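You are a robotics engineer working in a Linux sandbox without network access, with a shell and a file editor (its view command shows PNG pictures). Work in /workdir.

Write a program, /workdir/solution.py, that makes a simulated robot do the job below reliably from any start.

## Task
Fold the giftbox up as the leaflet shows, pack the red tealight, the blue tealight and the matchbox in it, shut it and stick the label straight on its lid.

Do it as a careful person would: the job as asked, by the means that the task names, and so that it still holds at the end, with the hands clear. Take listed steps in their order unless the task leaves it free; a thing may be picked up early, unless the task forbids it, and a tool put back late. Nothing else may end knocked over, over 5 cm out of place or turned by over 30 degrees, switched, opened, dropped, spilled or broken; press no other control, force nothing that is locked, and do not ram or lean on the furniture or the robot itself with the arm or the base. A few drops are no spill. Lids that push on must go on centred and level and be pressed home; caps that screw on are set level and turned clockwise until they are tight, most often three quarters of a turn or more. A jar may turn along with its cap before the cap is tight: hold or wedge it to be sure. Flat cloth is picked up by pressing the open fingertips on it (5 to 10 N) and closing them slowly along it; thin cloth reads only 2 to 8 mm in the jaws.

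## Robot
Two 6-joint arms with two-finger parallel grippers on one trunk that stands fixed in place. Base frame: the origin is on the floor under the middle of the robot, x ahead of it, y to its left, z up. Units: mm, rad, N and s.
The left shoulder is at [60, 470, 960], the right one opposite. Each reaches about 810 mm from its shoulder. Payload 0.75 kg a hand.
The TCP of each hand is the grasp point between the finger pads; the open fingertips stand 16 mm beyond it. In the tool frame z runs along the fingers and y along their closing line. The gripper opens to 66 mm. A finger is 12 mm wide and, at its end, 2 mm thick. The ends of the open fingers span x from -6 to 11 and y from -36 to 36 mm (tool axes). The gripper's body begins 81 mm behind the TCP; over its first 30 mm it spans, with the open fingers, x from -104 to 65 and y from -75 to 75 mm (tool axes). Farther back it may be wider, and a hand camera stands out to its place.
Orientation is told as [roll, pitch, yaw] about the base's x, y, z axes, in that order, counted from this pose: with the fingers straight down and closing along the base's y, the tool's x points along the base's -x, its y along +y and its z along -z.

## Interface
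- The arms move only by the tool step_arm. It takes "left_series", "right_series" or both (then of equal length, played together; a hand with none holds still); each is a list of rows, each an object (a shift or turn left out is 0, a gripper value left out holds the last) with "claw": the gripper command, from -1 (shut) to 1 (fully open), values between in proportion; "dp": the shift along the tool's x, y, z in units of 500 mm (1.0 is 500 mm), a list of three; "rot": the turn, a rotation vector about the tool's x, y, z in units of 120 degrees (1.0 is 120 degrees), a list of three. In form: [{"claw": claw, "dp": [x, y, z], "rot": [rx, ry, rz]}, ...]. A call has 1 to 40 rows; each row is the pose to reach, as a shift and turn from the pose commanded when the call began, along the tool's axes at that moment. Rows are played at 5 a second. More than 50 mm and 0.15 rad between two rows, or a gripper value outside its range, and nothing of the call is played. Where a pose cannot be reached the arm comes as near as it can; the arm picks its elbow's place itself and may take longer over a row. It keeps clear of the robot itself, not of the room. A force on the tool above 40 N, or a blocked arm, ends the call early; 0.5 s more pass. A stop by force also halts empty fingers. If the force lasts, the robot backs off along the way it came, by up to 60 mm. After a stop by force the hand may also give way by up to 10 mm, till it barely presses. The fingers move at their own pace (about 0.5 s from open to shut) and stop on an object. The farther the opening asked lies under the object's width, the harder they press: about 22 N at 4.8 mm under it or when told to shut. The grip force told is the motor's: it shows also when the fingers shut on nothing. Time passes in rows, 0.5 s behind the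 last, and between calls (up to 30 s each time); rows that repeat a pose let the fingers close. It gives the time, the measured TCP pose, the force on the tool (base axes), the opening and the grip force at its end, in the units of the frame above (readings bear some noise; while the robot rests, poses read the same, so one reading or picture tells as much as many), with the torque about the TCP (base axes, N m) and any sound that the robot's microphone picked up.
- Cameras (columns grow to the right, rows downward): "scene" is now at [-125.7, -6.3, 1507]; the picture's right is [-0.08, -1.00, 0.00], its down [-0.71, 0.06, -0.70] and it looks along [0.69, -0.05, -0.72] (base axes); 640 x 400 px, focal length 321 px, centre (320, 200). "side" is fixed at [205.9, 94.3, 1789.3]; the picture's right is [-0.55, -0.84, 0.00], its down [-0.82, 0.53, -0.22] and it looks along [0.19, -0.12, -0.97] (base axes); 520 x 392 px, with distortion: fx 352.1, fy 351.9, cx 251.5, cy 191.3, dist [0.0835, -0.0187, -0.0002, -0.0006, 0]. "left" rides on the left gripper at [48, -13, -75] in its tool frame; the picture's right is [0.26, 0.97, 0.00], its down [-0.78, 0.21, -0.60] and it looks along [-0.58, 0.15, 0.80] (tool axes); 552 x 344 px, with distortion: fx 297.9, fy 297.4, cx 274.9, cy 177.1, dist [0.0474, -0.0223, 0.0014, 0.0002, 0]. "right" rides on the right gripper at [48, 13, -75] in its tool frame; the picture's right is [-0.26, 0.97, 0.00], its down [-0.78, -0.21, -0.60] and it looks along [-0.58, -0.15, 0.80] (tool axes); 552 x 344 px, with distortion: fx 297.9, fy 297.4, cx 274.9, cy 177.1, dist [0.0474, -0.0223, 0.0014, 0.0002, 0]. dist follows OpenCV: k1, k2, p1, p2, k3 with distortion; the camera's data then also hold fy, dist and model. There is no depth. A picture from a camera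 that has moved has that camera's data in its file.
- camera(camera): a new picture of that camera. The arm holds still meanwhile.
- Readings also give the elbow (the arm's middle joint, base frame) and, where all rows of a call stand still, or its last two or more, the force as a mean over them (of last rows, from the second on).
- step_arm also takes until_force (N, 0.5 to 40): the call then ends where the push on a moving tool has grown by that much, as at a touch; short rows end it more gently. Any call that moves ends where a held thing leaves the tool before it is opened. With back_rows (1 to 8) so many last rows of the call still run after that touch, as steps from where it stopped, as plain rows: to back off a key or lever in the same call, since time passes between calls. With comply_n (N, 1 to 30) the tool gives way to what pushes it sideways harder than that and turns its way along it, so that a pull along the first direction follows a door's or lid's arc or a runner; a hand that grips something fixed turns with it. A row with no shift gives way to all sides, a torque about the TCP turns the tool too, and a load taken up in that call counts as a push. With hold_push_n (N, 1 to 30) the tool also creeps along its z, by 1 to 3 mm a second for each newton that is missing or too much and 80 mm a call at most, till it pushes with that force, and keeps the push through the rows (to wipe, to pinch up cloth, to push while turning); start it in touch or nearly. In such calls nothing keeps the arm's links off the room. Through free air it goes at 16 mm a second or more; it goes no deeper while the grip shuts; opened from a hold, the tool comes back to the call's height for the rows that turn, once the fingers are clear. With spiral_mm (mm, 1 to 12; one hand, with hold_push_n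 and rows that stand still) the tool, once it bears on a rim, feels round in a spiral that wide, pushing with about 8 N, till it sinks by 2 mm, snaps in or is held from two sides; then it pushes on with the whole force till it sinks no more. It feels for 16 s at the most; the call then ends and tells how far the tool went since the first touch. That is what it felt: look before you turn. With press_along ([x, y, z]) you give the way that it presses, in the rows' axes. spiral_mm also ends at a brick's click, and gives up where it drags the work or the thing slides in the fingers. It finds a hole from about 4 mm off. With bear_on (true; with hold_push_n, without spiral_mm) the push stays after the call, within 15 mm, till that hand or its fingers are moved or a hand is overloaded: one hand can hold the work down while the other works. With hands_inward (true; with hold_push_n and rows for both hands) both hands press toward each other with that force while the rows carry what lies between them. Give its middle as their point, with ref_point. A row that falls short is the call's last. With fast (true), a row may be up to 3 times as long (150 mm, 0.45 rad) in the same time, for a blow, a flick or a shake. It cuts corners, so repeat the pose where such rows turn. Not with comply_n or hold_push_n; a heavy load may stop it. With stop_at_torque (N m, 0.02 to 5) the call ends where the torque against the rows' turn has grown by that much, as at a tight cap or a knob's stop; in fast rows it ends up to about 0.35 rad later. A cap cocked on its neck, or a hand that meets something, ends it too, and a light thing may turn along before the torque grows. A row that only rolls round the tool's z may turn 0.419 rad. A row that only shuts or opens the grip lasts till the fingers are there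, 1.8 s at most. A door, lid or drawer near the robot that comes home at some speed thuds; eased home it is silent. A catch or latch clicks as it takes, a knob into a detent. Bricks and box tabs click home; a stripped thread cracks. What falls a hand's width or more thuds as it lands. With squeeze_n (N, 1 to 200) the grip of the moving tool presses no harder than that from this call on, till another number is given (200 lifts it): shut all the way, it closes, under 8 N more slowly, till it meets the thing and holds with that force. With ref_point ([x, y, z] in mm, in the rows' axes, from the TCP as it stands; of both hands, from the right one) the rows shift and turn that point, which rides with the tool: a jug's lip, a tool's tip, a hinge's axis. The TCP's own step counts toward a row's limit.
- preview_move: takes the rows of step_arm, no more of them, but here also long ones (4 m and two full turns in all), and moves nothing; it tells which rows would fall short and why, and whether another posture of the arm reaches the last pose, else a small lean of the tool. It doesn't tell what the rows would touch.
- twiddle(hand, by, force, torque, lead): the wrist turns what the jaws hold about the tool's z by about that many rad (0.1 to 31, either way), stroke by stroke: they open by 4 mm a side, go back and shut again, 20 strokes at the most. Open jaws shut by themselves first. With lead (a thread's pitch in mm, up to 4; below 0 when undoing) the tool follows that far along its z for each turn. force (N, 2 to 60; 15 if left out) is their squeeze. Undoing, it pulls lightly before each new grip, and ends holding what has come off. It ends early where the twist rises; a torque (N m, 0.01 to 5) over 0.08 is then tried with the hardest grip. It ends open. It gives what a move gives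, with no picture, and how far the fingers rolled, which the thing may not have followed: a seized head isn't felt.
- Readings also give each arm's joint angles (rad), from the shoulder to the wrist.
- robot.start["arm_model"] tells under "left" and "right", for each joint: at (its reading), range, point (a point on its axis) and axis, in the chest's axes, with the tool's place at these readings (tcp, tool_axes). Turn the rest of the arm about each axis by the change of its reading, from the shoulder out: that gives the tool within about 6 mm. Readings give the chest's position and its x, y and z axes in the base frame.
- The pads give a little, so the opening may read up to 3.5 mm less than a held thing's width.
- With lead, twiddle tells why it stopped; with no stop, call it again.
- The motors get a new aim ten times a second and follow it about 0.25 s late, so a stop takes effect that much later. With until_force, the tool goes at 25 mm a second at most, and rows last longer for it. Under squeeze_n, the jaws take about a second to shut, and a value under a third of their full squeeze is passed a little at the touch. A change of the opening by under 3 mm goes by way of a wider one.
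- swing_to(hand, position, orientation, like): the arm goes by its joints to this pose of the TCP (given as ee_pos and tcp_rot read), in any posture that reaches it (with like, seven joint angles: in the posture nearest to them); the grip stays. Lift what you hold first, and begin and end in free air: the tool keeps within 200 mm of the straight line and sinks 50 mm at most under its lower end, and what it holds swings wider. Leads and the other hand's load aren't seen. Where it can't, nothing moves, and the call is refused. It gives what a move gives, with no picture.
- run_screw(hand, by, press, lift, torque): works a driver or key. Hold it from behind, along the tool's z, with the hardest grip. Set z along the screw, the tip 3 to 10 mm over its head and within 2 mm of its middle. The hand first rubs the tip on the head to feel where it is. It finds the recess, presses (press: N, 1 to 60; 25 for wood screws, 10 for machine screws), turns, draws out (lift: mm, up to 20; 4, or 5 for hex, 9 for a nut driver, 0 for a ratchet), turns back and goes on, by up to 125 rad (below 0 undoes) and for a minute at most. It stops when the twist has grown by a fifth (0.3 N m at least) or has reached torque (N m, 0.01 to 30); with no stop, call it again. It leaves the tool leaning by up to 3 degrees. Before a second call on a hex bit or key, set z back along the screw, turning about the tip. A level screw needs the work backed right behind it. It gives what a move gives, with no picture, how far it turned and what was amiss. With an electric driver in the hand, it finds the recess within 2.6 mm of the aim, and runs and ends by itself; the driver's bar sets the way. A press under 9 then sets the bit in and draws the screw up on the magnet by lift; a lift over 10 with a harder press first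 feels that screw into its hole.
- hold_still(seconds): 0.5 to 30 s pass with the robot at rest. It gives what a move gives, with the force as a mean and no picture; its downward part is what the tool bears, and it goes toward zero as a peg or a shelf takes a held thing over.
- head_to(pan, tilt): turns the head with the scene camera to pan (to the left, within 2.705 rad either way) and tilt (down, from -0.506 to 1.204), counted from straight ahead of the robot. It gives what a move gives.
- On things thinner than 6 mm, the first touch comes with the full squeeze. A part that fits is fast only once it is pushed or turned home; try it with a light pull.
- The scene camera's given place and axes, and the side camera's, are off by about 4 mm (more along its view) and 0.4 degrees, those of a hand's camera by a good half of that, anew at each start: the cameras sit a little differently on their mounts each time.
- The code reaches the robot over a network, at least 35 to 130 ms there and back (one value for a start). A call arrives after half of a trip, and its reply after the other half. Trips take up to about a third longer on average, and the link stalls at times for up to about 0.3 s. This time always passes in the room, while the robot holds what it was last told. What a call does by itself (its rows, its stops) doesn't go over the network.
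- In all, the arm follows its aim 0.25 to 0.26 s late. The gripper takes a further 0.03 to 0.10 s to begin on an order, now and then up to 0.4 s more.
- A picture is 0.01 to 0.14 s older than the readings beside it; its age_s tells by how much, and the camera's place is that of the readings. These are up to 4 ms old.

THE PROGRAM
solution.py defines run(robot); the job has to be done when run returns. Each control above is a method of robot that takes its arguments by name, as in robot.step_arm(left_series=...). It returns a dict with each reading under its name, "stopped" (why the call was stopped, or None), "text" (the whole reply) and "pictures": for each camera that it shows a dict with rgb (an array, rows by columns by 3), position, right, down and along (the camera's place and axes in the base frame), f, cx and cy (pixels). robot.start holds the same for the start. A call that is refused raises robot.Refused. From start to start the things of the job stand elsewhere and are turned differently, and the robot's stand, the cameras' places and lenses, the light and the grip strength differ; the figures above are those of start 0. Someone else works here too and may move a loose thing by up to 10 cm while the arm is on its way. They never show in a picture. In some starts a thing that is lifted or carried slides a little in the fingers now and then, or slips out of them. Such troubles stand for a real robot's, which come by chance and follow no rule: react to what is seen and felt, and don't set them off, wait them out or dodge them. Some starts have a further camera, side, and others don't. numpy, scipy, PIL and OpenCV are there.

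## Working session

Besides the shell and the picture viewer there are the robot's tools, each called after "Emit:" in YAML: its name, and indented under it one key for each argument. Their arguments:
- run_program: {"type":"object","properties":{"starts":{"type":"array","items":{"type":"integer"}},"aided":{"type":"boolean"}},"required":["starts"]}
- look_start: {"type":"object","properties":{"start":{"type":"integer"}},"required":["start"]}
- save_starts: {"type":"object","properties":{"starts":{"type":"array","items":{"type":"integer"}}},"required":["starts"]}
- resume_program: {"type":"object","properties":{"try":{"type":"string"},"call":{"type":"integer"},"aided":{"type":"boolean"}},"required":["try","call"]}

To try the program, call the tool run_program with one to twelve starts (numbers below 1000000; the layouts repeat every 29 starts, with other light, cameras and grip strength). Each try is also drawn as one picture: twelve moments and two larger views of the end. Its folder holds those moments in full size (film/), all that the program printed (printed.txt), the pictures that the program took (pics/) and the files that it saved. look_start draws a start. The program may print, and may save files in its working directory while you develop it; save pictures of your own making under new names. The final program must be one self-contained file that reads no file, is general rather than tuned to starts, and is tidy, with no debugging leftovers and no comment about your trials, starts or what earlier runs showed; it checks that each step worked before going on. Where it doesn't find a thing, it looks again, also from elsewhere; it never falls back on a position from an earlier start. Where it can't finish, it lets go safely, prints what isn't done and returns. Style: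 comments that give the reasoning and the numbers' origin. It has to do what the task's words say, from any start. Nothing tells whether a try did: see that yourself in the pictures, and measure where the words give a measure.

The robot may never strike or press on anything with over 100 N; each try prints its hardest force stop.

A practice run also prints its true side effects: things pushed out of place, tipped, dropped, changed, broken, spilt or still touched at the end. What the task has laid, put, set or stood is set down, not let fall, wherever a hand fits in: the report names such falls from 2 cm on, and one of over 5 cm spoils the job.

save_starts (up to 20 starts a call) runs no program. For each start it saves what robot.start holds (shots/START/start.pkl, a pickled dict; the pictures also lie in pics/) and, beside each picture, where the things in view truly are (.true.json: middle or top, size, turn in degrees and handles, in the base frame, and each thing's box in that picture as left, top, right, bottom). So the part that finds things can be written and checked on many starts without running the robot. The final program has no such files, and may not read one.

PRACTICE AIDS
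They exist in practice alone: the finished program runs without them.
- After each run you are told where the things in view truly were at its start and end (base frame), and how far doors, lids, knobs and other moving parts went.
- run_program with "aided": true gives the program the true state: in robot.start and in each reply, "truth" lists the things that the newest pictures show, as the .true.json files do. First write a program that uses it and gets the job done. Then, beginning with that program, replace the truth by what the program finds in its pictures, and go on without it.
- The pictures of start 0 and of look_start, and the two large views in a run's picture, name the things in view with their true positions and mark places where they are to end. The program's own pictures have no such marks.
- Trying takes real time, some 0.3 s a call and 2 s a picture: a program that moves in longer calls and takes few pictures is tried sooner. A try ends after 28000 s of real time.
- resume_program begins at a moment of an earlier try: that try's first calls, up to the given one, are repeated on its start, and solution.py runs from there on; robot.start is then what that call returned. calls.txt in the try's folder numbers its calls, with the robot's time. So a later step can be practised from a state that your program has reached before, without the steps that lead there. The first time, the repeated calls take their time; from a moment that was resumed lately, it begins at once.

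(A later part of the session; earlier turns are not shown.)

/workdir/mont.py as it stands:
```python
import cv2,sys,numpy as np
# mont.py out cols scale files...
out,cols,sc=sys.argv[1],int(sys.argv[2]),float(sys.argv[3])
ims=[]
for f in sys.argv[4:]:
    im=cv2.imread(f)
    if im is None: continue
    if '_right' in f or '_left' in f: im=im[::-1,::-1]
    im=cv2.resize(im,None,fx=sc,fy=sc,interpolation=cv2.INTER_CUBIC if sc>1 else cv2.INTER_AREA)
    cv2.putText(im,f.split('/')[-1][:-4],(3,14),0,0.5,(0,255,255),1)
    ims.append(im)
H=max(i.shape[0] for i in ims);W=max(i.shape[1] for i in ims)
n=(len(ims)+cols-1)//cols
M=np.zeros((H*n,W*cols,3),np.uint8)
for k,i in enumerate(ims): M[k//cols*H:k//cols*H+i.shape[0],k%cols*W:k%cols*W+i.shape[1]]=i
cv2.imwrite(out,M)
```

```bash
cd /workdir/dev; cat > t.py <<'E'
from util import *
for i in [0,29,58,87,116,1,30,14,43,16,45,1001,1002,1003,1004,1005,50001,50002,50003,50004,777001,777002,777003,777004]:
    T=truth(i); s=pickle.load(open(f'/workdir/shots/{i}/start.pkl','rb'))
    def g(n):
        t=T.get(n)
        return '-' if not t else f"{[int(v) for v in t.get('centre',t.get('top'))]} {t.get('yaw'):.0f}"
    p=s['pictures']
    print(i,i%29,'box',g('giftbox'),'label',g('label'),'R',g('red tealight'),'B',g('blue tealight'),'M',g('matchbox'),p['scene']['position'],p['scene']['f'],p['left']['f'],p['left']['rgb'].shape,p['scene']['rgb'].shape)
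E
python3 t.py
python3 - <<'E'
import pickle,numpy as np
from scipy.spatial.transform import Rotation as Rot
R0=np.diag([-1.,1,-1])
for i in range(12):
    s=pickle.load(open(f'/workdir/shots/{i}/start.pkl','rb'))
    for h in('left','right'):
        R=Rot.from_euler('xyz',s[h+'_tcp_rot']).as_matrix()@R0; c=s['pictures'][h]
        print(i,h,np.round(R.T@(c['position']-np.array(s[h+'_ee_pos'])),1),np.round(R.T@c['along'],3),np.round(R.T@c['right'],3),c['f'],c['cx'],c['cy'],c['dist'],s['arm_model'][h]['point'][1],c['rgb'].shape)
E
```

```text
0 0 box [510, -13, 749] 98 label [443, -305, 823] -90 R [577, 289, 759] -107 B [284, 236, 759] 162 M [451, 372, 756] -134 [-125.7   -6.3 1507. ] 321.3 297.9 (344, 552, 3) (400, 640, 3)
29 0 box [510, -13, 749] 98 label [443, -305, 823] -90 R [577, 289, 759] -107 B [284, 236, 759] 162 M [451, 372, 756] -134 [-129.4   -2.8 1501.1] 261.5 297.9 (344, 552, 3) (400, 640, 3)
58 0 box [510, -13, 749] 98 label [443, -305, 823] -90 R [577, 289, 759] -107 B [284, 236, 759] 162 M [451, 372, 756] -134 [-138.7  -12.  1490.6] 307.3 297.9 (344, 552, 3) (400, 640, 3)
87 0 box [510, -13, 749] 98 label [443, -305, 823] -90 R [577, 289, 759] -107 B [284, 236, 759] 162 M [451, 372, 756] -134 [-144.5   -2.6 1484. ] 269.9 297.9 (344, 552, 3) (400, 640, 3)
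116 0 box [510, -13, 749] 98 label [443, -305, 823] -90 R [577, 289, 759] -107 B [284, 236, 759] 162 M [451, 372, 756] -134 [-129.1    1.6 1501.4] 318.7 297.9 (344, 552, 3) (400, 640, 3)
1 1 box [323, 53, 749] -96 label [396, -327, 823] -90 R [361, 357, 759] -160 B [469, 260, 759] -169 M [556, 298, 756] 178 [-143.6   -6.6 1485.1] 240.7 297.9 (344, 552, 3) (400, 640, 3)
30 1 box [323, 53, 749] -96 label [396, -327, 823] -90 R [361, 357, 759] -160 B [469, 260, 759] -169 M [556, 298, 756] 178 [-141.9   -7.7 1486.8] 277.7 297.9 (344, 552, 3) (400, 640, 3)
14 14 box [287, 65, 749] -105 label [343, -305, 823] -90 R [536, 338, 757] -25 B [445, 347, 759] -152 M [358, 328, 756] 118 [-141.6   10.  1487.4] 322.0 297.9 (344, 552, 3) (400, 640, 3)
43 14 box [287, 65, 749] -105 label [343, -305, 823] -90 R [536, 338, 757] -25 B [445, 347, 759] -152 M [358, 328, 756] 118 [-132.9   -9.6 1497. ] 324.5 297.9 (344, 552, 3) (400, 640, 3)
16 16 box [320, -92, 749] -102 label [393, -355, 823] -90 R [361, 321, 759] 112 B [534, 323, 759] 129 M [505, 139, 756] 100 [-142.9   11.4 1486.4] 270.8 297.9 (344, 552, 3) (400, 640, 3)
45 16 box [320, -92, 749] -102 label [393, -355, 823] -90 R [361, 321, 759] 112 B [534, 323, 759] 129 M [505, 139, 756] 100 [-139.8    3.7 1488.5] 282.8 297.9 (344, 552, 3) (400, 640, 3)
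1001 15 box [385, -52, 749] -90 label [441, -356, 823] -90 R [376, 310, 759] 15 B [589, 276, 759] 165 M [457, 235, 756] -146 [-127.3    8.5 1504.7] 281.2 297.9 (344, 552, 3) (400, 640, 3)
1002 16 box [320, -92, 749] -102 label [393, -355, 823] -90 R [361, 321, 759] 112 B [534, 323, 759] 129 M [505, 139, 756] 100 [-131.6   -8.  1498.4] 272.4 297.9 (344, 552, 3) (400, 640, 3)
1003 17 box [386, -76, 749] -90 label [442, -380, 823] -90 R [395, 269, 759] -133 B [290, 139, 759] 104 M [482, 130, 756] 129 [-127.9    9.3 1504. ] 278.4 297.9 (344, 552, 3) (400, 640, 3)
1004 18 box [389, -50, 749] -90 label [443, -355, 823] -90 R [645, 223, 756] -77 B [434, 254, 759] 139 M [467, 169, 756] 80 [-124.4  -10.4 1510.1] 252.7 297.9 (344, 552, 3) (400, 640, 3)
1005 19 box [387, -24, 749] -90 label [442, -329, 823] -90 R [369, 319, 759] -19 B [584, 282, 759] -157 M [343, 233, 756] -71 [-123.9   -4.3 1510.1] 314.7 297.9 (344, 552, 3) (400, 640, 3)
50001 5 box [437, 17, 749] -91 label [487, -289, 823] -91 R [632, 395, 759] 90 B [630, 223, 759] -165 M [428, 375, 756] -52 [-124.3   -8.4 1509.9] 249.8 297.9 (344, 552, 3) (400, 640, 3)
50002 6 box [289, 0, 749] -90 label [343, -305, 823] -90 R [374, 352, 759] 93 B [518, 350, 759] -97 M [477, 219, 756] 118 [-142.1    2.  1486.2] 250.6 297.9 (344, 552, 3) (400, 640, 3)
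50003 7 box [289, -100, 749] -90 label [343, -405, 823] -90 R [470, 275, 759] 33 B [495, 113, 759] 59 M [407, 113, 756] -24 [-143.1  -23.2 1489.3] 290.7 297.9 (344, 552, 3) (400, 640, 3)
50004 8 box [389, -100, 749] -90 label [443, -405, 823] -90 R [297, 187, 759] -146 B [607, 264, 759] 77 M [491, 130, 756] 141 [-126.3  -11.1 1507. ] 251.2 297.9 (344, 552, 3) (400, 640, 3)
777001 4 box [339, -50, 749] -90 label [393, -355, 823] -90 R [524, 319, 759] 113 B [434, 207, 759] -144 M [553, 144, 756] -83 [-127.6  -22.7 1509. ] 269.5 297.9 (344, 552, 3) (400, 640, 3)
777002 5 box [437, 17, 749] -91 label [487, -289, 823] -91 R [632, 395, 759] 90 B [630, 223, 759] -165 M [428, 375, 756] -52 [-1.356e+02 -2.000e-01  1.493e+03] 305.2 297.9 (344, 552, 3) (400, 640, 3)
777003 6 box [289, 0, 749] -90 label [343, -305, 823] -90 R [374, 352, 759] 93 B [518, 350, 759] -97 M [477, 219, 756] 118 [-130.7  -12.4 1500.3] 263.0 297.9 (344, 552, 3) (400, 640, 3)
777004 7 box [289, -100, 749] -90 label [343, -405, 823] -90 R [470, 275, 759] 33 B [495, 113, 759] 59 M [407, 113, 756] -24 [-124.4   -5.  1509.3] 267.9 297.9 (344, 552, 3) (400, 640, 3)
0 left [ 46.4 -13.2 -74.5] [-0.577  0.153  0.802] [0.258 0.966 0.001] 297.9 274.9 177.1 [ 0.0474 -0.0223  0.0014  0.0002  0.    ] [60.0, 470.0, 0.0] (344, 552, 3)
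0 right [ 48.1  13.1 -74.4] [-0.577 -0.153  0.802] [-0.256  0.967  0.001] 297.9 274.9 177.1 [ 0.0474 -0.0223  0.0014  0.0002  0.    ] [60.0, -470.0, 0.0] (344, 552, 3)
1 left [ 48.2 -11.3 -74.2] [-0.577  0.153  0.802] [0.256 0.967 0.   ] 297.9 274.9 177.1 [ 0.0474 -0.0223  0.0014  0.0002  0.    ] [60.0, 470.0, 0.0] (344, 552, 3)
1 right [ 47.9  12.3 -74.3] [-0.577 -0.153  0.803] [-0.257  0.966  0.   ] 297.9 274.9 177.1 [ 0.0474 -0.0223  0.0014  0.0002  0.    ] [60.0, -470.0, 0.0] (344, 552, 3)
2 left [ 46.6 -13.  -74.3] [-0.578  0.154  0.802] [ 0.256  0.967 -0.001] 297.9 274.9 177.1 [ 0.0474 -0.0223  0.0014  0.0002  0.    ] [60.0, 470.0, 0.0] (344, 552, 3)
2 right [ 47.5  13.1 -74.5] [-0.578 -0.151  0.802] [-0.255  0.967 -0.002] 297.9 274.9 177.1 [ 0.0474 -0.0223  0.0014  0.0002  0.    ] [60.0, -470.0, 0.0] (344, 552, 3)
3 left [ 48.5 -11.7 -74.2] [-0.576  0.153  0.803] [0.257 0.966 0.001] 297.9 274.9 177.1 [ 0.0474 -0.0223  0.0014  0.0002  0.    ] [60.0, 470.0, 0.0] (344, 552, 3)
3 right [ 47.7  12.2 -74.2] [-0.576 -0.152  0.803] [-0.254  0.967  0.001] 297.9 274.9 177.1 [ 0.0474 -0.0223  0.0014  0.0002  0.    ] [60.0, -470.0, 0.0] (344, 552, 3)
4 left [ 48.4 -11.9 -74.5] [-0.576  0.155  0.803] [ 0.257  0.966 -0.001] 297.9 274.9 177.1 [ 0.0474 -0.0223  0.0014  0.0002  0.    ] [60.0, 470.0, 0.0] (344, 552, 3)
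4 right [ 47.6  12.4 -74.5] [-0.576 -0.151  0.804] [-0.254  0.967 -0.   ] 297.9 274.9 177.1 [ 0.0474 -0.0223  0.0014  0.0002  0.    ] [60.0, -470.0, 0.0] (344, 552, 3)
5 left [ 48.  -14.  -74.7] [-0.576  0.153  0.803] [0.256 0.967 0.   ] 297.9 274.9 177.1 [ 0.0474 -0.0223  0.0014  0.0002  0.    ] [60.0, 470.0, 0.0] (344, 552, 3)
5 right [ 47.5  13.2 -74.4] [-0.577 -0.154  0.802] [-0.257  0.967  0.001] 297.9 274.9 177.1 [ 0.0474 -0.0223  0.0014  0.0002  0.    ] [60.0, -470.0, 0.0] (344, 552, 3)
6 left [ 46.7 -12.6 -74.6] [-0.577  0.151  0.802] [0.254 0.967 0.001] 297.9 274.9 177.1 [ 0.0474 -0.0223  0.0014  0.0002  0.    ] [60.0, 470.0, 0.0] (344, 552, 3)
6 right [ 48.2  12.9 -74.4] [-0.577 -0.155  0.802] [-0.257  0.966  0.001] 297.9 274.9 177.1 [ 0.0474 -0.0223  0.0014  0.0002  0.    ] [60.0, -470.0, 0.0] (344, 552, 3)
7 left [ 47.5 -11.6 -74.4] [-0.578  0.153  0.801] [ 0.255  0.967 -0.001] 297.9 274.9 177.1 [ 0.0474 -0.0223  0.0014  0.0002  0.    ] [60.0, 470.0, 0.0] (344, 552, 3)
7 right [ 48.1  12.4 -74.5] [-0.577 -0.153  0.802] [-0.257  0.966 -0.001] 297.9 274.9 177.1 [ 0.0474 -0.0223  0.0014  0.0002  0.    ] [60.0, -470.0, 0.0] (344, 552, 3)
8 left [ 46.9 -13.1 -74.4] [-0.577  0.152  0.803] [0.256 0.967 0.   ] 297.9 274.9 177.1 [ 0.0474 -0.0223  0.0014  0.0002  0.    ] [60.0, 470.0, 0.0] (344, 552, 3)
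8 right [ 47.7  12.6 -74.6] [-0.576 -0.152  0.803] [-0.255  0.967  0.   ] 297.9 274.9 177.1 [ 0.0474 -0.0223  0.0014  0.0002  0.    ] [60.0, -470.0, 0.0] (344, 552, 3)
9 left [ 46.8 -12.6 -74.6] [-0.576  0.153  0.803] [0.258 0.966 0.001] 297.9 274.9 177.1 [ 0.0474 -0.0223  0.0014  0.0002  0.    ] [60.0, 470.0, 0.0] (344, 552, 3)
9 right [ 48.1  13.  -74.3] [-0.577 -0.152  0.803] [-0.255  0.967  0.001] 297.9 274.9 177.1 [ 0.0474 -0.0223  0.0014  0.0002  0.    ] [60.0, -470.0, 0.0] (344, 552, 3)
10 left [ 46.7 -13.8 -74.3] [-0.577  0.152  0.803] [0.255 0.967 0.   ] 297.9 274.9 177.1 [ 0.0474 -0.0223  0.0014  0.0002  0.    ] [60.0, 470.0, 0.0] (344, 552, 3)
10 right [ 48.   13.3 -74.2] [-0.577 -0.152  0.803] [-0.257  0.966 -0.002] 297.9 274.9 177.1 [ 0.0474 -0.0223  0.0014  0.0002  0.    ] [60.0, -470.0, 0.0] (344, 552, 3)
11 left [ 46.6 -13.4 -74.5] [-0.577  0.153  0.802] [ 0.256  0.967 -0.   ] 297.9 274.9 177.1 [ 0.0474 -0.0223  0.0014  0.0002  0.    ] [60.0, 470.0, 0.0] (344, 552, 3)
11 right [ 47.6  13.1 -74.1] [-0.577 -0.151  0.803] [-0.256  0.967 -0.001] 297.9 274.9 177.1 [ 0.0474 -0.0223  0.0014  0.0002  0.    ] [60.0, -470.0, 0.0] (344, 552, 3)
```

```bash
cd /workdir/dev; cat > base0.py <<'E'
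import numpy as np, pickle, os, time, cv2
from scipy.spatial.transform import Rotation as Rot
R0=np.diag([-1.,1,-1])
def rx(a): return Rot.from_rotvec([a,0,0]).as_matrix()
def ry(a): return Rot.from_rotvec([0,a,0]).as_matrix()
def rz(a): return Rot.from_rotvec([0,0,a]).as_matrix()
def Rrpy(r): return Rot.from_euler('xyz',r).as_matrix()@R0
def rpy(R): return Rot.from_matrix(R@R0).as_euler('xyz').tolist()
def logR(R): return Rot.from_matrix(R).as_rotvec()
def expR(v): return Rot.from_rotvec(v).as_matrix()
SG={'left':-1,'right':1}
TOOL=np.array([[0,0,1.],[0,1,0],[-1,0,0]])
def fk(h,q):
    s=SG[h]; R=rz(s*q[0])@ry(q[1]); e=np.array([60,-470.*s,960])+R@[60,0,300]
    R=R@ry(q[2]-np.pi/2); w=e+R@[300,0,0]; R=R@rx(s*q[3])@ry(q[4])@rx(s*q[5])
    return w+R@[199.7,0,0],R@TOOL
def ik(h,p,R):
    s=SG[h]; w=np.asarray(p)-R[:,2]*199.7-[60,-470.*s,960]
    a=np.arctan2(w[1],w[0]); r=np.hypot(w[0],w[1]); d=np.hypot(r,w[2]); L=np.hypot(60,300)
    if d>L+300-0.5: return None
    up=np.arctan2(w[2],r)+np.arccos((L*L+d*d-9e4)/(2*L*d))
    q2=np.pi/2-up-np.arctan2(60,300)
    fa=np.arctan2(w[2]-L*np.sin(up),r-L*np.cos(up)); q3=-fa-q2+np.pi/2
    M=(rz(a)@ry(-fa)).T@R@TOOL.T
    q5=np.arccos(np.clip(M[0,0],-1,1)); q4=np.arctan2(M[1,0],-M[2,0]); q6=np.arctan2(M[0,1],M[0,2])
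    return np.array([s*a,q2,q3,s*q4,q5,s*q6])
def q6(r,h): return np.delete(np.array(r[h+'_joint angles']),2)
class Dev:
    def __init__(s,robot):
        s.r=robot; s.last=robot.start; s.log=[]
        s.cmd={h:s.read(h) for h in SG}
    def read(s,h): return np.array(s.last[h+'_ee_pos']),Rrpy(s.last[h+'_tcp_rot'])
    def call(s,name,**k):
        r=getattr(s.r,name)(**k)
        if 'left_ee_pos' in r: s.last=r
        s.log.append(dict(name=name,args=k,r={a:b for a,b in r.items() if a!='pictures'},pics=r.get('pictures'),cmd=dict(s.cmd)))
        return r
    def swing(s,h,p,R):
        q=ik(h,p,R)
        if q is None: print('no ik',h,p); return None
        try: 
            old=s.cmd[h]; s.cmd[h]=(np.array(p,float),R)
            return s.call('swing_to',hand=h,position=[float(v) for v in p],orientation=rpy(R),like=np.insert(q,2,0).tolist())
        except s.r.Refused as e: s.cmd[h]=old; print('refused',h,p,e)
    def move(s,left=None,right=None,step=20,claw=None,n=None,hold=0,**k):
        T={h:t for h,t in(('left',left),('right',right)) if t is not None}
        T={h:(np.array(t[0],float),t[1] if t[1] is not None else s.cmd[h][1]) for h,t in T.items()}
        if n is None: n=max(int(np.ceil(max(np.linalg.norm(t[0]-s.cmd[h][0])/step,np.linalg.norm(logR(s.cmd[h][1].T@t[1]))/(step/300)))) for h,t in T.items())
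        n=max(n,1); a={}
        for h,(p,R) in T.items():
            p0,Rc=s.cmd[h]; dp=Rc.T@(p-p0)/500; dr=logR(Rc.T@R)/np.radians(120)
            rows=[{'dp':(dp*min(1,(i+1)/n)).tolist(),'rot':(dr*min(1,(i+1)/n)).tolist()} for i in range(n+hold)]
            if claw is not None:
                for r in rows: r['claw']=claw
            a[h+'_series']=rows; s.cmd[h]=(p,R)
        r=s.call('step_arm',**a,**k)
        if r['stopped']: print('STOP',r['stopped'])
        return r
    def pic(s,c): return s.call('camera',camera=c)
    def show(s,h,tag=''):
        p,R=s.read(h); print(tag,h,'t',s.last['time_s'],'p',p,'p-cmd',np.round(p-s.cmd[h][0],1),'rot',np.round(np.degrees(logR(R@s.cmd[h][1].T)),1),'F',s.last[h+'_contact_force'],'open',s.last[h+'_opening'])
    def save(s): pickle.dump(dict(log=s.log,start=s.r.start),open('log.pkl','wb'))
E
cat > e1.py <<'E'
def run(robot):
    print(os.getcwd(),os.listdir('.'))
    d=Dev(robot); t0=time.time()
    b=[t for t in robot.start['truth'] if t['name']=='giftbox'][0]; c=np.array(b['centre'])
    print(b)
    for h in SG: print(fk(h,q6(robot.start,h)),d.read(h),ik(h,*d.read(h)),q6(robot.start,h))
    rng=np.random.default_rng(1)
    for h in SG:
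        o='left' if h=='right' else 'right'; s=-SG[h]
        d.swing(o,[330,-s*400,1100],R0)
        k=0
        while k<22:
            p=c+[rng.uniform(-80,170),s*rng.uniform(-40,170),rng.uniform(45,130)]
            R=rz(rng.uniform(-1.7,1.7))@R0
            R=expR([rng.uniform(-.5,.5),rng.uniform(-.4,.5),0])@R
            q=ik(h,p,R)
            if q is None or q[2]<.6 or abs(q[5])>2.8 or abs(q[3])>1.5 or q[4]<.4: continue
            if (p-R[:,2]*95)[0]<320: continue
            d.move(**{h:(d.cmd[h][0]+[0,0,30],None)}) if k else None
            if d.swing(h,p+[0,0,30],R) is None: continue
            d.move(**{h:(p,R)},hold=2)
            d.show(h); r=d.pic(h); k+=1
            if k==1: print(r.keys(), r['text'])
        d.move(**{h:(d.cmd[h][0]+[0,0,100],None)})
    d.swing('right',[330,-400,1100],R0)
    d.pic('scene');d.pic('side')
    d.swing('right',[540,60,940],Rrpy([0,-.8,0.3])); d.pic('right')
    d.swing('right',[540,-200,1000],Rrpy([0,-.8,0.3]))
    d.swing('right',[330,-400,1100],R0)
    for p in ([600,50,960],[600,-10,960],[600,50,900],[610,-10,900]):
        d.swing('left',p,Rrpy([0,-.6,-0.2])); d.pic('left')
    d.save(); print('real',time.time()-t0)
E
cat base0.py e1.py > ../solution.py
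```

```text
(no output)
```

Emit:
run_program:
  starts: [4]
  aided: true

```text
start 4: the program ran to its end; ended at 199 s after 189 calls; force stops 0; side effects: none; picture: runs/005_start4/film.png
truly, at the start (base frame, mm): giftbox middle [339.0, -50.0, 749.0], turned -90.0 degrees; red tealight middle [524.0, 319.0, 759.0], turned 113.0 degrees; giftbox inside top [343.0, -50.0, 750.0], turned -90.0 degrees; blue tealight middle [434.0, 207.0, 759.0], turned -144.0 degrees; matchbox middle [553.0, 144.0, 756.0], turned -83.0 degrees; label middle [393.0, -355.0, 823.0], turned -90.0 degrees; giftbox right outer wall middle [339.0, -189.0, 749.0], turned to 0.0 degrees (shut 90.0, open 0.0); giftbox right front ear middle [271.0, -183.0, 749.0], turned to -0.0 degrees (shut 90.0, open 0.0); giftbox right wall top middle [339.0, -215.0, 749.0], turned to -0.0 degrees (shut 90.0, open 0.0); giftbox right back ear middle [407.0, -183.0, 749.0], turned to 0.0 degrees (shut 90.0, open 0.0); giftbox right inner wall middle [339.0, -240.0, 749.0], turned to -0.0 degrees (shut 90.0, open 0.0); giftbox front wall middle [270.0, -50.0, 749.0], turned to 0.0 degrees (shut 90.0, open 0.0); giftbox left inner wall middle [339.0, 140.0, 749.0], turned to -0.0 degrees (shut 90.0, open 0.0); giftbox left wall top middle [339.0, 115.0, 749.0], turned to -0.0 degrees (shut 90.0, open 0.0); giftbox left outer wall middle [339.0, 89.0, 749.0], turned to 0.0 degrees (shut 90.0, open 0.0); giftbox left front ear middle [271.0, 83.0, 749.0], turned to -0.0 degrees (shut 90.0, open 0.0)
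truly, at the end (base frame, mm): giftbox middle [339.0, -50.0, 749.0], turned -90.0 degrees; red tealight middle [524.0, 319.0, 759.0], turned 113.0 degrees; giftbox inside top [343.0, -50.0, 750.0], turned -90.0 degrees; blue tealight middle [434.0, 207.0, 759.0], turned -144.0 degrees; matchbox middle [553.0, 144.0, 756.0], turned -83.0 degrees; label middle [393.0, -355.0, 823.0], turned -90.0 degrees; leaflet middle [755.0, 31.0, 873.0], turned -100.0 degrees; giftbox left lid wing middle [478.0, 74.0, 749.0], turned to 0.0 degrees (shut 90.0, open 0.0); giftbox tuck flap middle [542.0, -50.0, 749.0], turned to -0.0 degrees (shut 90.0, open 0.0); giftbox lid middle [477.0, -50.0, 749.0], turned to -0.0 degrees (shut 90.0, open 0.0); giftbox left back ear middle [407.0, 83.0, 749.0], turned to 0.0 degrees (shut 90.0, open 0.0); giftbox back wall middle [409.0, -50.0, 749.0], turned to -0.0 degrees (shut 90.0, open 0.0); green project board middle [404.0, -50.0, 744.0], turned -90.0 degrees; giftbox left outer wall middle [339.0, 89.0, 749.0], turned to 0.0 degrees (shut 90.0, open 0.0); giftbox right lid wing middle [478.0, -174.0, 749.0], turned to 0.0 degrees (shut 90.0, open 0.0); giftbox left wall top middle [339.0, 115.0, 749.0], turned to -0.0 degrees (shut 90.0, open 0.0)
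truly, parts that move: giftbox right outer wall turns from 90 (shut) to 0 (open) degrees: 0 at the start, 0 to 0 on the way, 0 at the end; giftbox right front ear turns from 90 (shut) to 0 (open) degrees: -0 at the start, -0 to -0 on the way, -0 at the end; giftbox right wall top turns from 90 (shut) to 0 (open) degrees: -0 at the start, -0 to -0 on the way, -0 at the end; giftbox right back ear turns from 90 (shut) to 0 (open) degrees: 0 at the start, 0 to 0 on the way, 0 at the end; giftbox right inner wall turns from 90 (shut) to 0 (open) degrees: -0 at the start, -0 to -0 on the way, -0 at the end; giftbox front wall turns from 90 (shut) to 0 (open) degrees: 0 at the start, 0 to 0 on the way, 0 at the end; giftbox left inner wall turns from 90 (shut) to 0 (open) degrees: -0 at the start, -0 to -0 on the way, -0 at the end; giftbox left wall top turns from 90 (shut) to 0 (open) degrees: -0 at the start, -0 to -0 on the way, -0 at the end
h', 'pictures']) taken
 right t 104.1 p [ 394.4 -204.2  791.1] p-cmd [-3.   0.3 -3.1] rot [-0.3  0.4  0.2] F [-0.6, 1.4, 2.0] open 66.3
 right t 108.9 p [ 328.9 -212.5  814.5] p-cmd [-2.1 -0.3 -1.9] rot [-0.4  0.3  0.1] F [0.7, -0.3, 1.8] open 66.3
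 right t 113.6 p [ 436.6 -164.7  858.2] p-cmd [ 0.2 -2.8 -4.2] rot [-0.4  0.4 -0.2] F [-0.4, 0.4, 2.0] open 66.3
 right t 117.5 p [ 480.7 -202.4  866.3] p-cmd [-0.4 -2.2 -4.5] rot [-0.4  0.6 -0.1] F [0.0, 0.3, 1.9] open 66.3
 right t 121.4 p [ 455.9 -153.8  825.4] p-cmd [-1.1 -2.  -4.4] rot [-0.3  0.4  0.4] F [1.0, 1.4, 1.7] open 66.3
 right t 125.6 p [352.8 -81.5 851. ] p-cmd [ 1.2 -2.9 -3.9] rot [-0.6  0.4 -0.3] F [0.4, -0.4, 2.0] open 66.3
 right t 129.8 p [ 479.9 -164.3  824. ] p-cmd [-1.  -0.3 -4.7] rot [-0.5  0.6 -0.1] F [0.8, 0.4, 1.8] open 66.3
 right t 134.6 p [ 362.4 -156.6  819.8] p-cmd [-0.  -2.4 -2.2] rot [-0.5  0.5  0.1] F [1.5, -0.1, 2.2] open 66.3
 right t 139.2 p [ 339.4 -208.3  872.5] p-cmd [-1.2  0.1 -3.6] rot [-0.2  0.4  0.5] F [-0.2, -0.3, 0.8] open 66.3
 right t 143.0 p [ 491.4 -201.7  849. ] p-cmd [-1.4 -2.3 -5.8] rot [-0.7  0.6 -0.1] F [0.3, 0.3, 1.5] open 66.3
 right t 147.6 p [ 455.9 -118.6  807.4] p-cmd [-0.2 -3.2 -5.8] rot [-0.7  0.6 -0.2] F [0.0, -0.5, 2.0] open 66.3
 right t 151.6 p [386.4 -38.9 832.6] p-cmd [-2.1 -1.9 -6. ] rot [-0.5  0.5  0.2] F [0.7, 0.8, 2.5] open 66.3
 right t 155.0 p [ 440.8 -114.1  855.3] p-cmd [ 0.4 -2.5 -5.6] rot [-0.4  0.5  0. ] F [0.7, 0.8, 1.6] open 66.3
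 right t 160.1 p [ 473.8 -202.5  842.5] p-cmd [-1.7 -0.4 -5.2] rot [-0.9  0.5  0.1] F [0.7, 0.6, 1.6] open 66.3
 right t 165.1 p [481.4 -69.  870.7] p-cmd [-1.3 -1.9 -7.2] rot [-0.6  0.7  0.2] F [0.3, 0.2, 1.6] open 66.3
 right t 168.7 p [461.  -81.7 843.8] p-cmd [-3.4 -1.  -8.8] rot [-0.9  0.8  0.4] F [-3.4, -3.4, 0.4] open 66.3
 right t 172.4 p [344.9 -28.9 844.5] p-cmd [-1.  -1.5 -4.7] rot [-0.8  0.3 -0.2] F [0.0, 0.3, 2.2] open 66.3
 right t 176.5 p [ 471.6 -203.2  869.1] p-cmd [-2.8  0.4 -4.4] rot [-0.3  0.7  0.2] F [-0.6, -0.1, 2.0] open 66.3
 right t 180.4 p [ 313.5 -137.9  835.7] p-cmd [-0.2 -2.  -3.3] rot [-0.5  0.2 -0.1] F [0.4, -0.5, 1.9] open 66.3
 right t 183.9 p [ 310.6 -116.8  797.9] p-cmd [-2.8 -2.4 -4.4] rot [-0.9  0.5  0.1] F [-1.1, -0.2, 0.9] open 66.3
 right t 188.1 p [377.7 -74.2 838. ] p-cmd [-0.2 -1.9 -5.3] rot [-0.7  0.5  0.1] F [0.6, 0.0, 1.6] open 66.3
no ik right [540, 60, 940]
no ik left [600, 50, 960]
no ik left [600, -10, 960]
no ik left [610, -10, 900]
real 245.74764752388
```

```bash
cd /workdir/runs/005_start4; ls; head -c 3500 printed.txt; cd pics; python3 /workdir/mont.py /workdir/pics/a.png 6 0.55 $(ls *_left.png *_right.png | sort | tail -n +3)
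```

```text
calls.txt
film
film.png
log.pkl
pics
printed.txt
solution.py
/workdir/runs/005_start4 ['.link', 'solution.py', 'printed.txt', 'pics']
{'name': 'giftbox', 'centre': [339.0, -50.0, 749.0], 'size': [231.0, 92.0, 2.0], 'yaw': -90.0, 'tilt': 0, 'foot_top_z': [748.0, 750.0]}
(array([ 321.19674642,  150.8030511 , 1065.21749639]), array([[-0.99990588,  0.00211211, -0.01355601],
       [ 0.00188743,  0.99986099,  0.0165662 ],
       [ 0.01358912,  0.01653906, -0.99977087]])) (array([ 320.8,  150.9, 1065. ]), array([[-0.9999    ,  0.00220976, -0.01396794],
       [ 0.0019998 ,  0.99988508,  0.0150274 ],
       [ 0.01399954,  0.01499797, -0.99978951]])) [8.84969676e-01 1.95072503e-01 1.30239766e+00 1.29838954e-03
 1.66459958e+00 8.82973051e-01] [0.885 0.197 1.299 0.    1.667 0.883]
(array([ 321.07129189, -147.68152426, 1050.24195797]), array([[-0.99991271, -0.00310159, -0.01284374],
       [-0.00289778,  0.99987007, -0.01585687],
       [ 0.01289125, -0.01581827, -0.99979178]])) (array([ 320.5, -148. , 1050.1]), array([[-0.9999235 , -0.00320355, -0.01194693],
       [-0.00299978,  0.99985039, -0.0170351 ],
       [ 0.01199971, -0.01699796, -0.99978351]])) [ 8.91268743e-01  2.00062309e-01  1.34518346e+00 -1.41365639e-03
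  1.61710719e+00  8.88115954e-01] [0.89  0.202 1.342 0.    1.618 0.887]
 left t 4.6 p [383.8 109.7 802.3] p-cmd [-3.2  0.1 -4. ] rot [ 0.5  0.5 -0. ] F [0.8, -0.6, 1.3] open 65.8
dict_keys(['stopped', 'text', 'taken', 'truth', 'pictures']) taken
 left t 9.1 p [342.3  79.1 815.7] p-cmd [ 0.9  3.5 -4.1] rot [0.6 0.4 0.4] F [0.6, -0.6, 2.1] open 65.8
 left t 13.1 p [293.3  82.4 848.3] p-cmd [-2.7  0.3 -3.8] rot [ 0.6  0.2 -0.2] F [0.2, -1.5, 2.1] open 65.8
 left t 17.4 p [466.1  99.4 845.4] p-cmd [ 0.4  3.4 -4.7] rot [0.3 0.7 0.1] F [2.1, -0.3, 1.9] open 65.8
 left t 20.8 p [476.7  46.1 856.3] p-cmd [ 0.9  3.4 -6.6] rot [0.8 0.8 0.1] F [1.0, -0.1, 1.4] open 65.8
 left t 24.7 p [402.2  86.6 850.6] p-cmd [-3.4  0.3 -5.2] rot [ 0.6  0.4 -0.5] F [0.9, 0.0, 1.1] open 65.8
 left t 28.4 p [431.2  19.7 792.7] p-cmd [-0.2  4.6 -7.9] rot [ 0.8  0.4 -0.2] F [-0.6, 0.8, 3.1] open 65.8
 left t 32.5 p [385.8  78.3 815.4] p-cmd [ 0.3  3.4 -3.7] rot [0.6 0.4 0.3] F [0.0, 0.2, 1.4] open 65.8
 left t 36.5 p [302.5  -6.1 807.6] p-cmd [-3.5  1.5 -6.1] rot [ 0.9 -0.  -0.2] F [-0.5, -0.9, 1.7] open 65.8
 left t 40.6 p [442.4   4.6 805. ] p-cmd [-3.7  1.6 -6.8] rot [ 0.6  0.6 -0.2] F [-0.5, 0.3, 2.1] open 65.8
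 left t 44.7 p [349.6  73.  792.1] p-cmd [-0.1  3.2 -4.2] rot [0.5 0.4 0.4] F [-0.2, -0.6, 2.7] open 65.8
 left t 48.6 p [487.2  41.2 796.8] p-cmd [-3.5  0.5 -7.1] rot [ 0.7  0.4 -0.4] F [-0.1, -0.3, 1.5] open 65.8
 left t 52.8 p [422.6  56.8 800.9] p-cmd [-4.   1.3 -7. ] rot [ 1.   0.7 -0.3] F [-0.6, 1.1, 1.8] open 65.8
 left t 57.5 p [330.1  28.9 836.3] p-cmd [ 1.8  3.3 -5.1] rot [0.6 0.4 0.4] F [0.6, -0.9, 2.4] open 65.8
 left t 61.7 p [352.  -74.5 840.8] p-cmd [ 1.5  3.2 -7.6] rot [1.1 0.4 0.1] F [0.7, -0.7, 1.3] open 65.8
 left t 65.7 p [325.   32.1 857.3] p-cmd [-1.9  1.1 -5.2] rot [ 0.9  0.2 -0. ] F [0.7, -0.4, 2.1] open 65.8
 left t 69.3 p [311.7 -11.8 833.7] p-cmd [ 1.7  4.  -6.5] rot [1.  0.2 0.4] F [-0.2, 0.6, 1.7] open 65.8
 left t 74.1 p [378.1  47.4 822. ] p-cmd [-0.1  3.1 -4.6] rot [ 0.6  0.5 -0. ] F [0.6, -1.0, 1.9] open 65.8
 left t 79.2 p [360.2 -13.5 870.2] p-cmd [ 0.9  2.8 -6.6] rot [ 0.8  0.5 -0.1] F [1.2, -0.5, 1.3] open 65.8
 left t 83.4 p [426.    4.1 821.7] p-cmd [-3.4  1.7 -7.7] rot [ 0.9  0.7 -0. ] F [-1.5, 1.1, 1.3] open 65.8
 left t 87.9 p [325.6  -4.1 833.5] p-cmd [ 1.4  3.7 -5.8] r
```

View /workdir/pics/a.png

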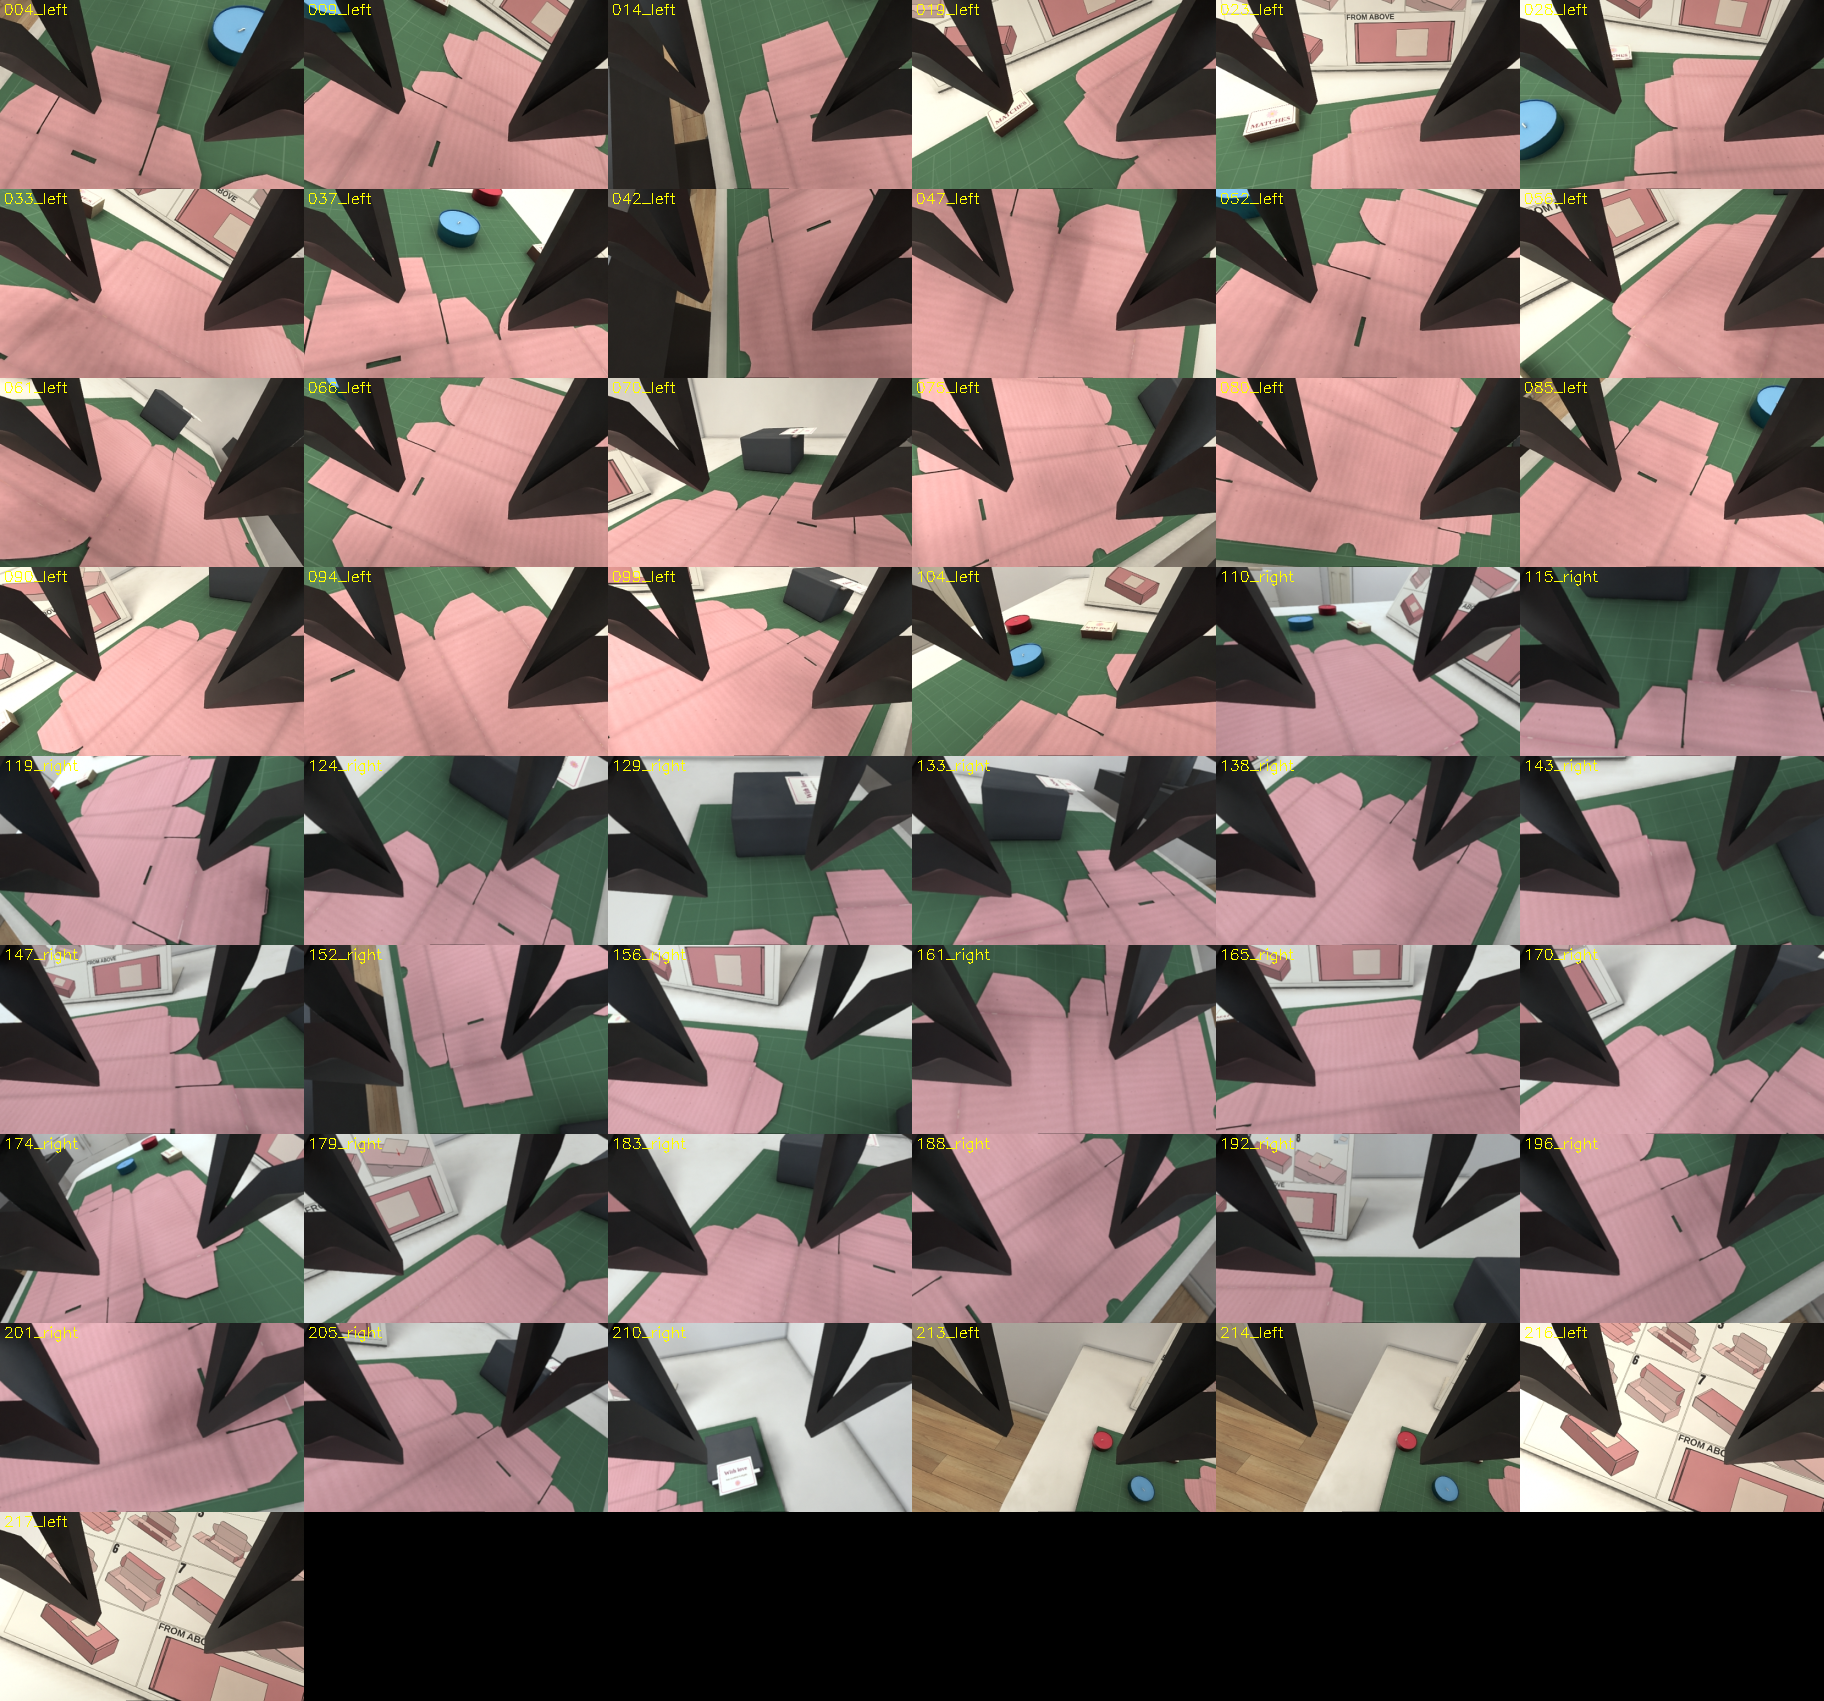

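```bash
cd /workdir/dev; cat > rect.py <<'E'
from util import *
S=3
X,Y=np.meshgrid(np.arange(-240*S,240*S)/S,np.arange(240*S,-110*S,-1)/S)
import glob
c=loadpic(sorted(glob.glob('/workdir/runs/005_start4/pics/*side.png'))[-1])
P=np.stack([339+Y,-50-X,X*0+750],-1)
uv=proj(c,P).astype(np.float32)
im=cv2.remap(c['rgb'],uv[...,0],uv[...,1],cv2.INTER_CUBIC)
for x in range(-220,240,20):
    cv2.line(im,((x+240)*S,0),((x+240)*S,2000),(0,0,255) if x%100 else (0,0,0),1); cv2.putText(im,str(x),((x+240)*S+2,12),0,.4,(255,255,255))
for y in range(-100,240,20):
    cv2.line(im,(0,(240-y)*S),(2000,(240-y)*S),(0,0,255) if y%100 else (0,0,0),1); cv2.putText(im,str(y),(2,(240-y)*S-2),0,.4,(255,255,255))
cv2.imwrite('/workdir/pics/a.png',im[:,:,::-1])
E
python3 rect.py; cd /workdir/runs/005_start4/pics; python3 /workdir/mont.py /workdir/pics/b.png 2 1.7 216_left.png 023_left.png 119_right.png 004_left.png
```

```text
(no output)
```

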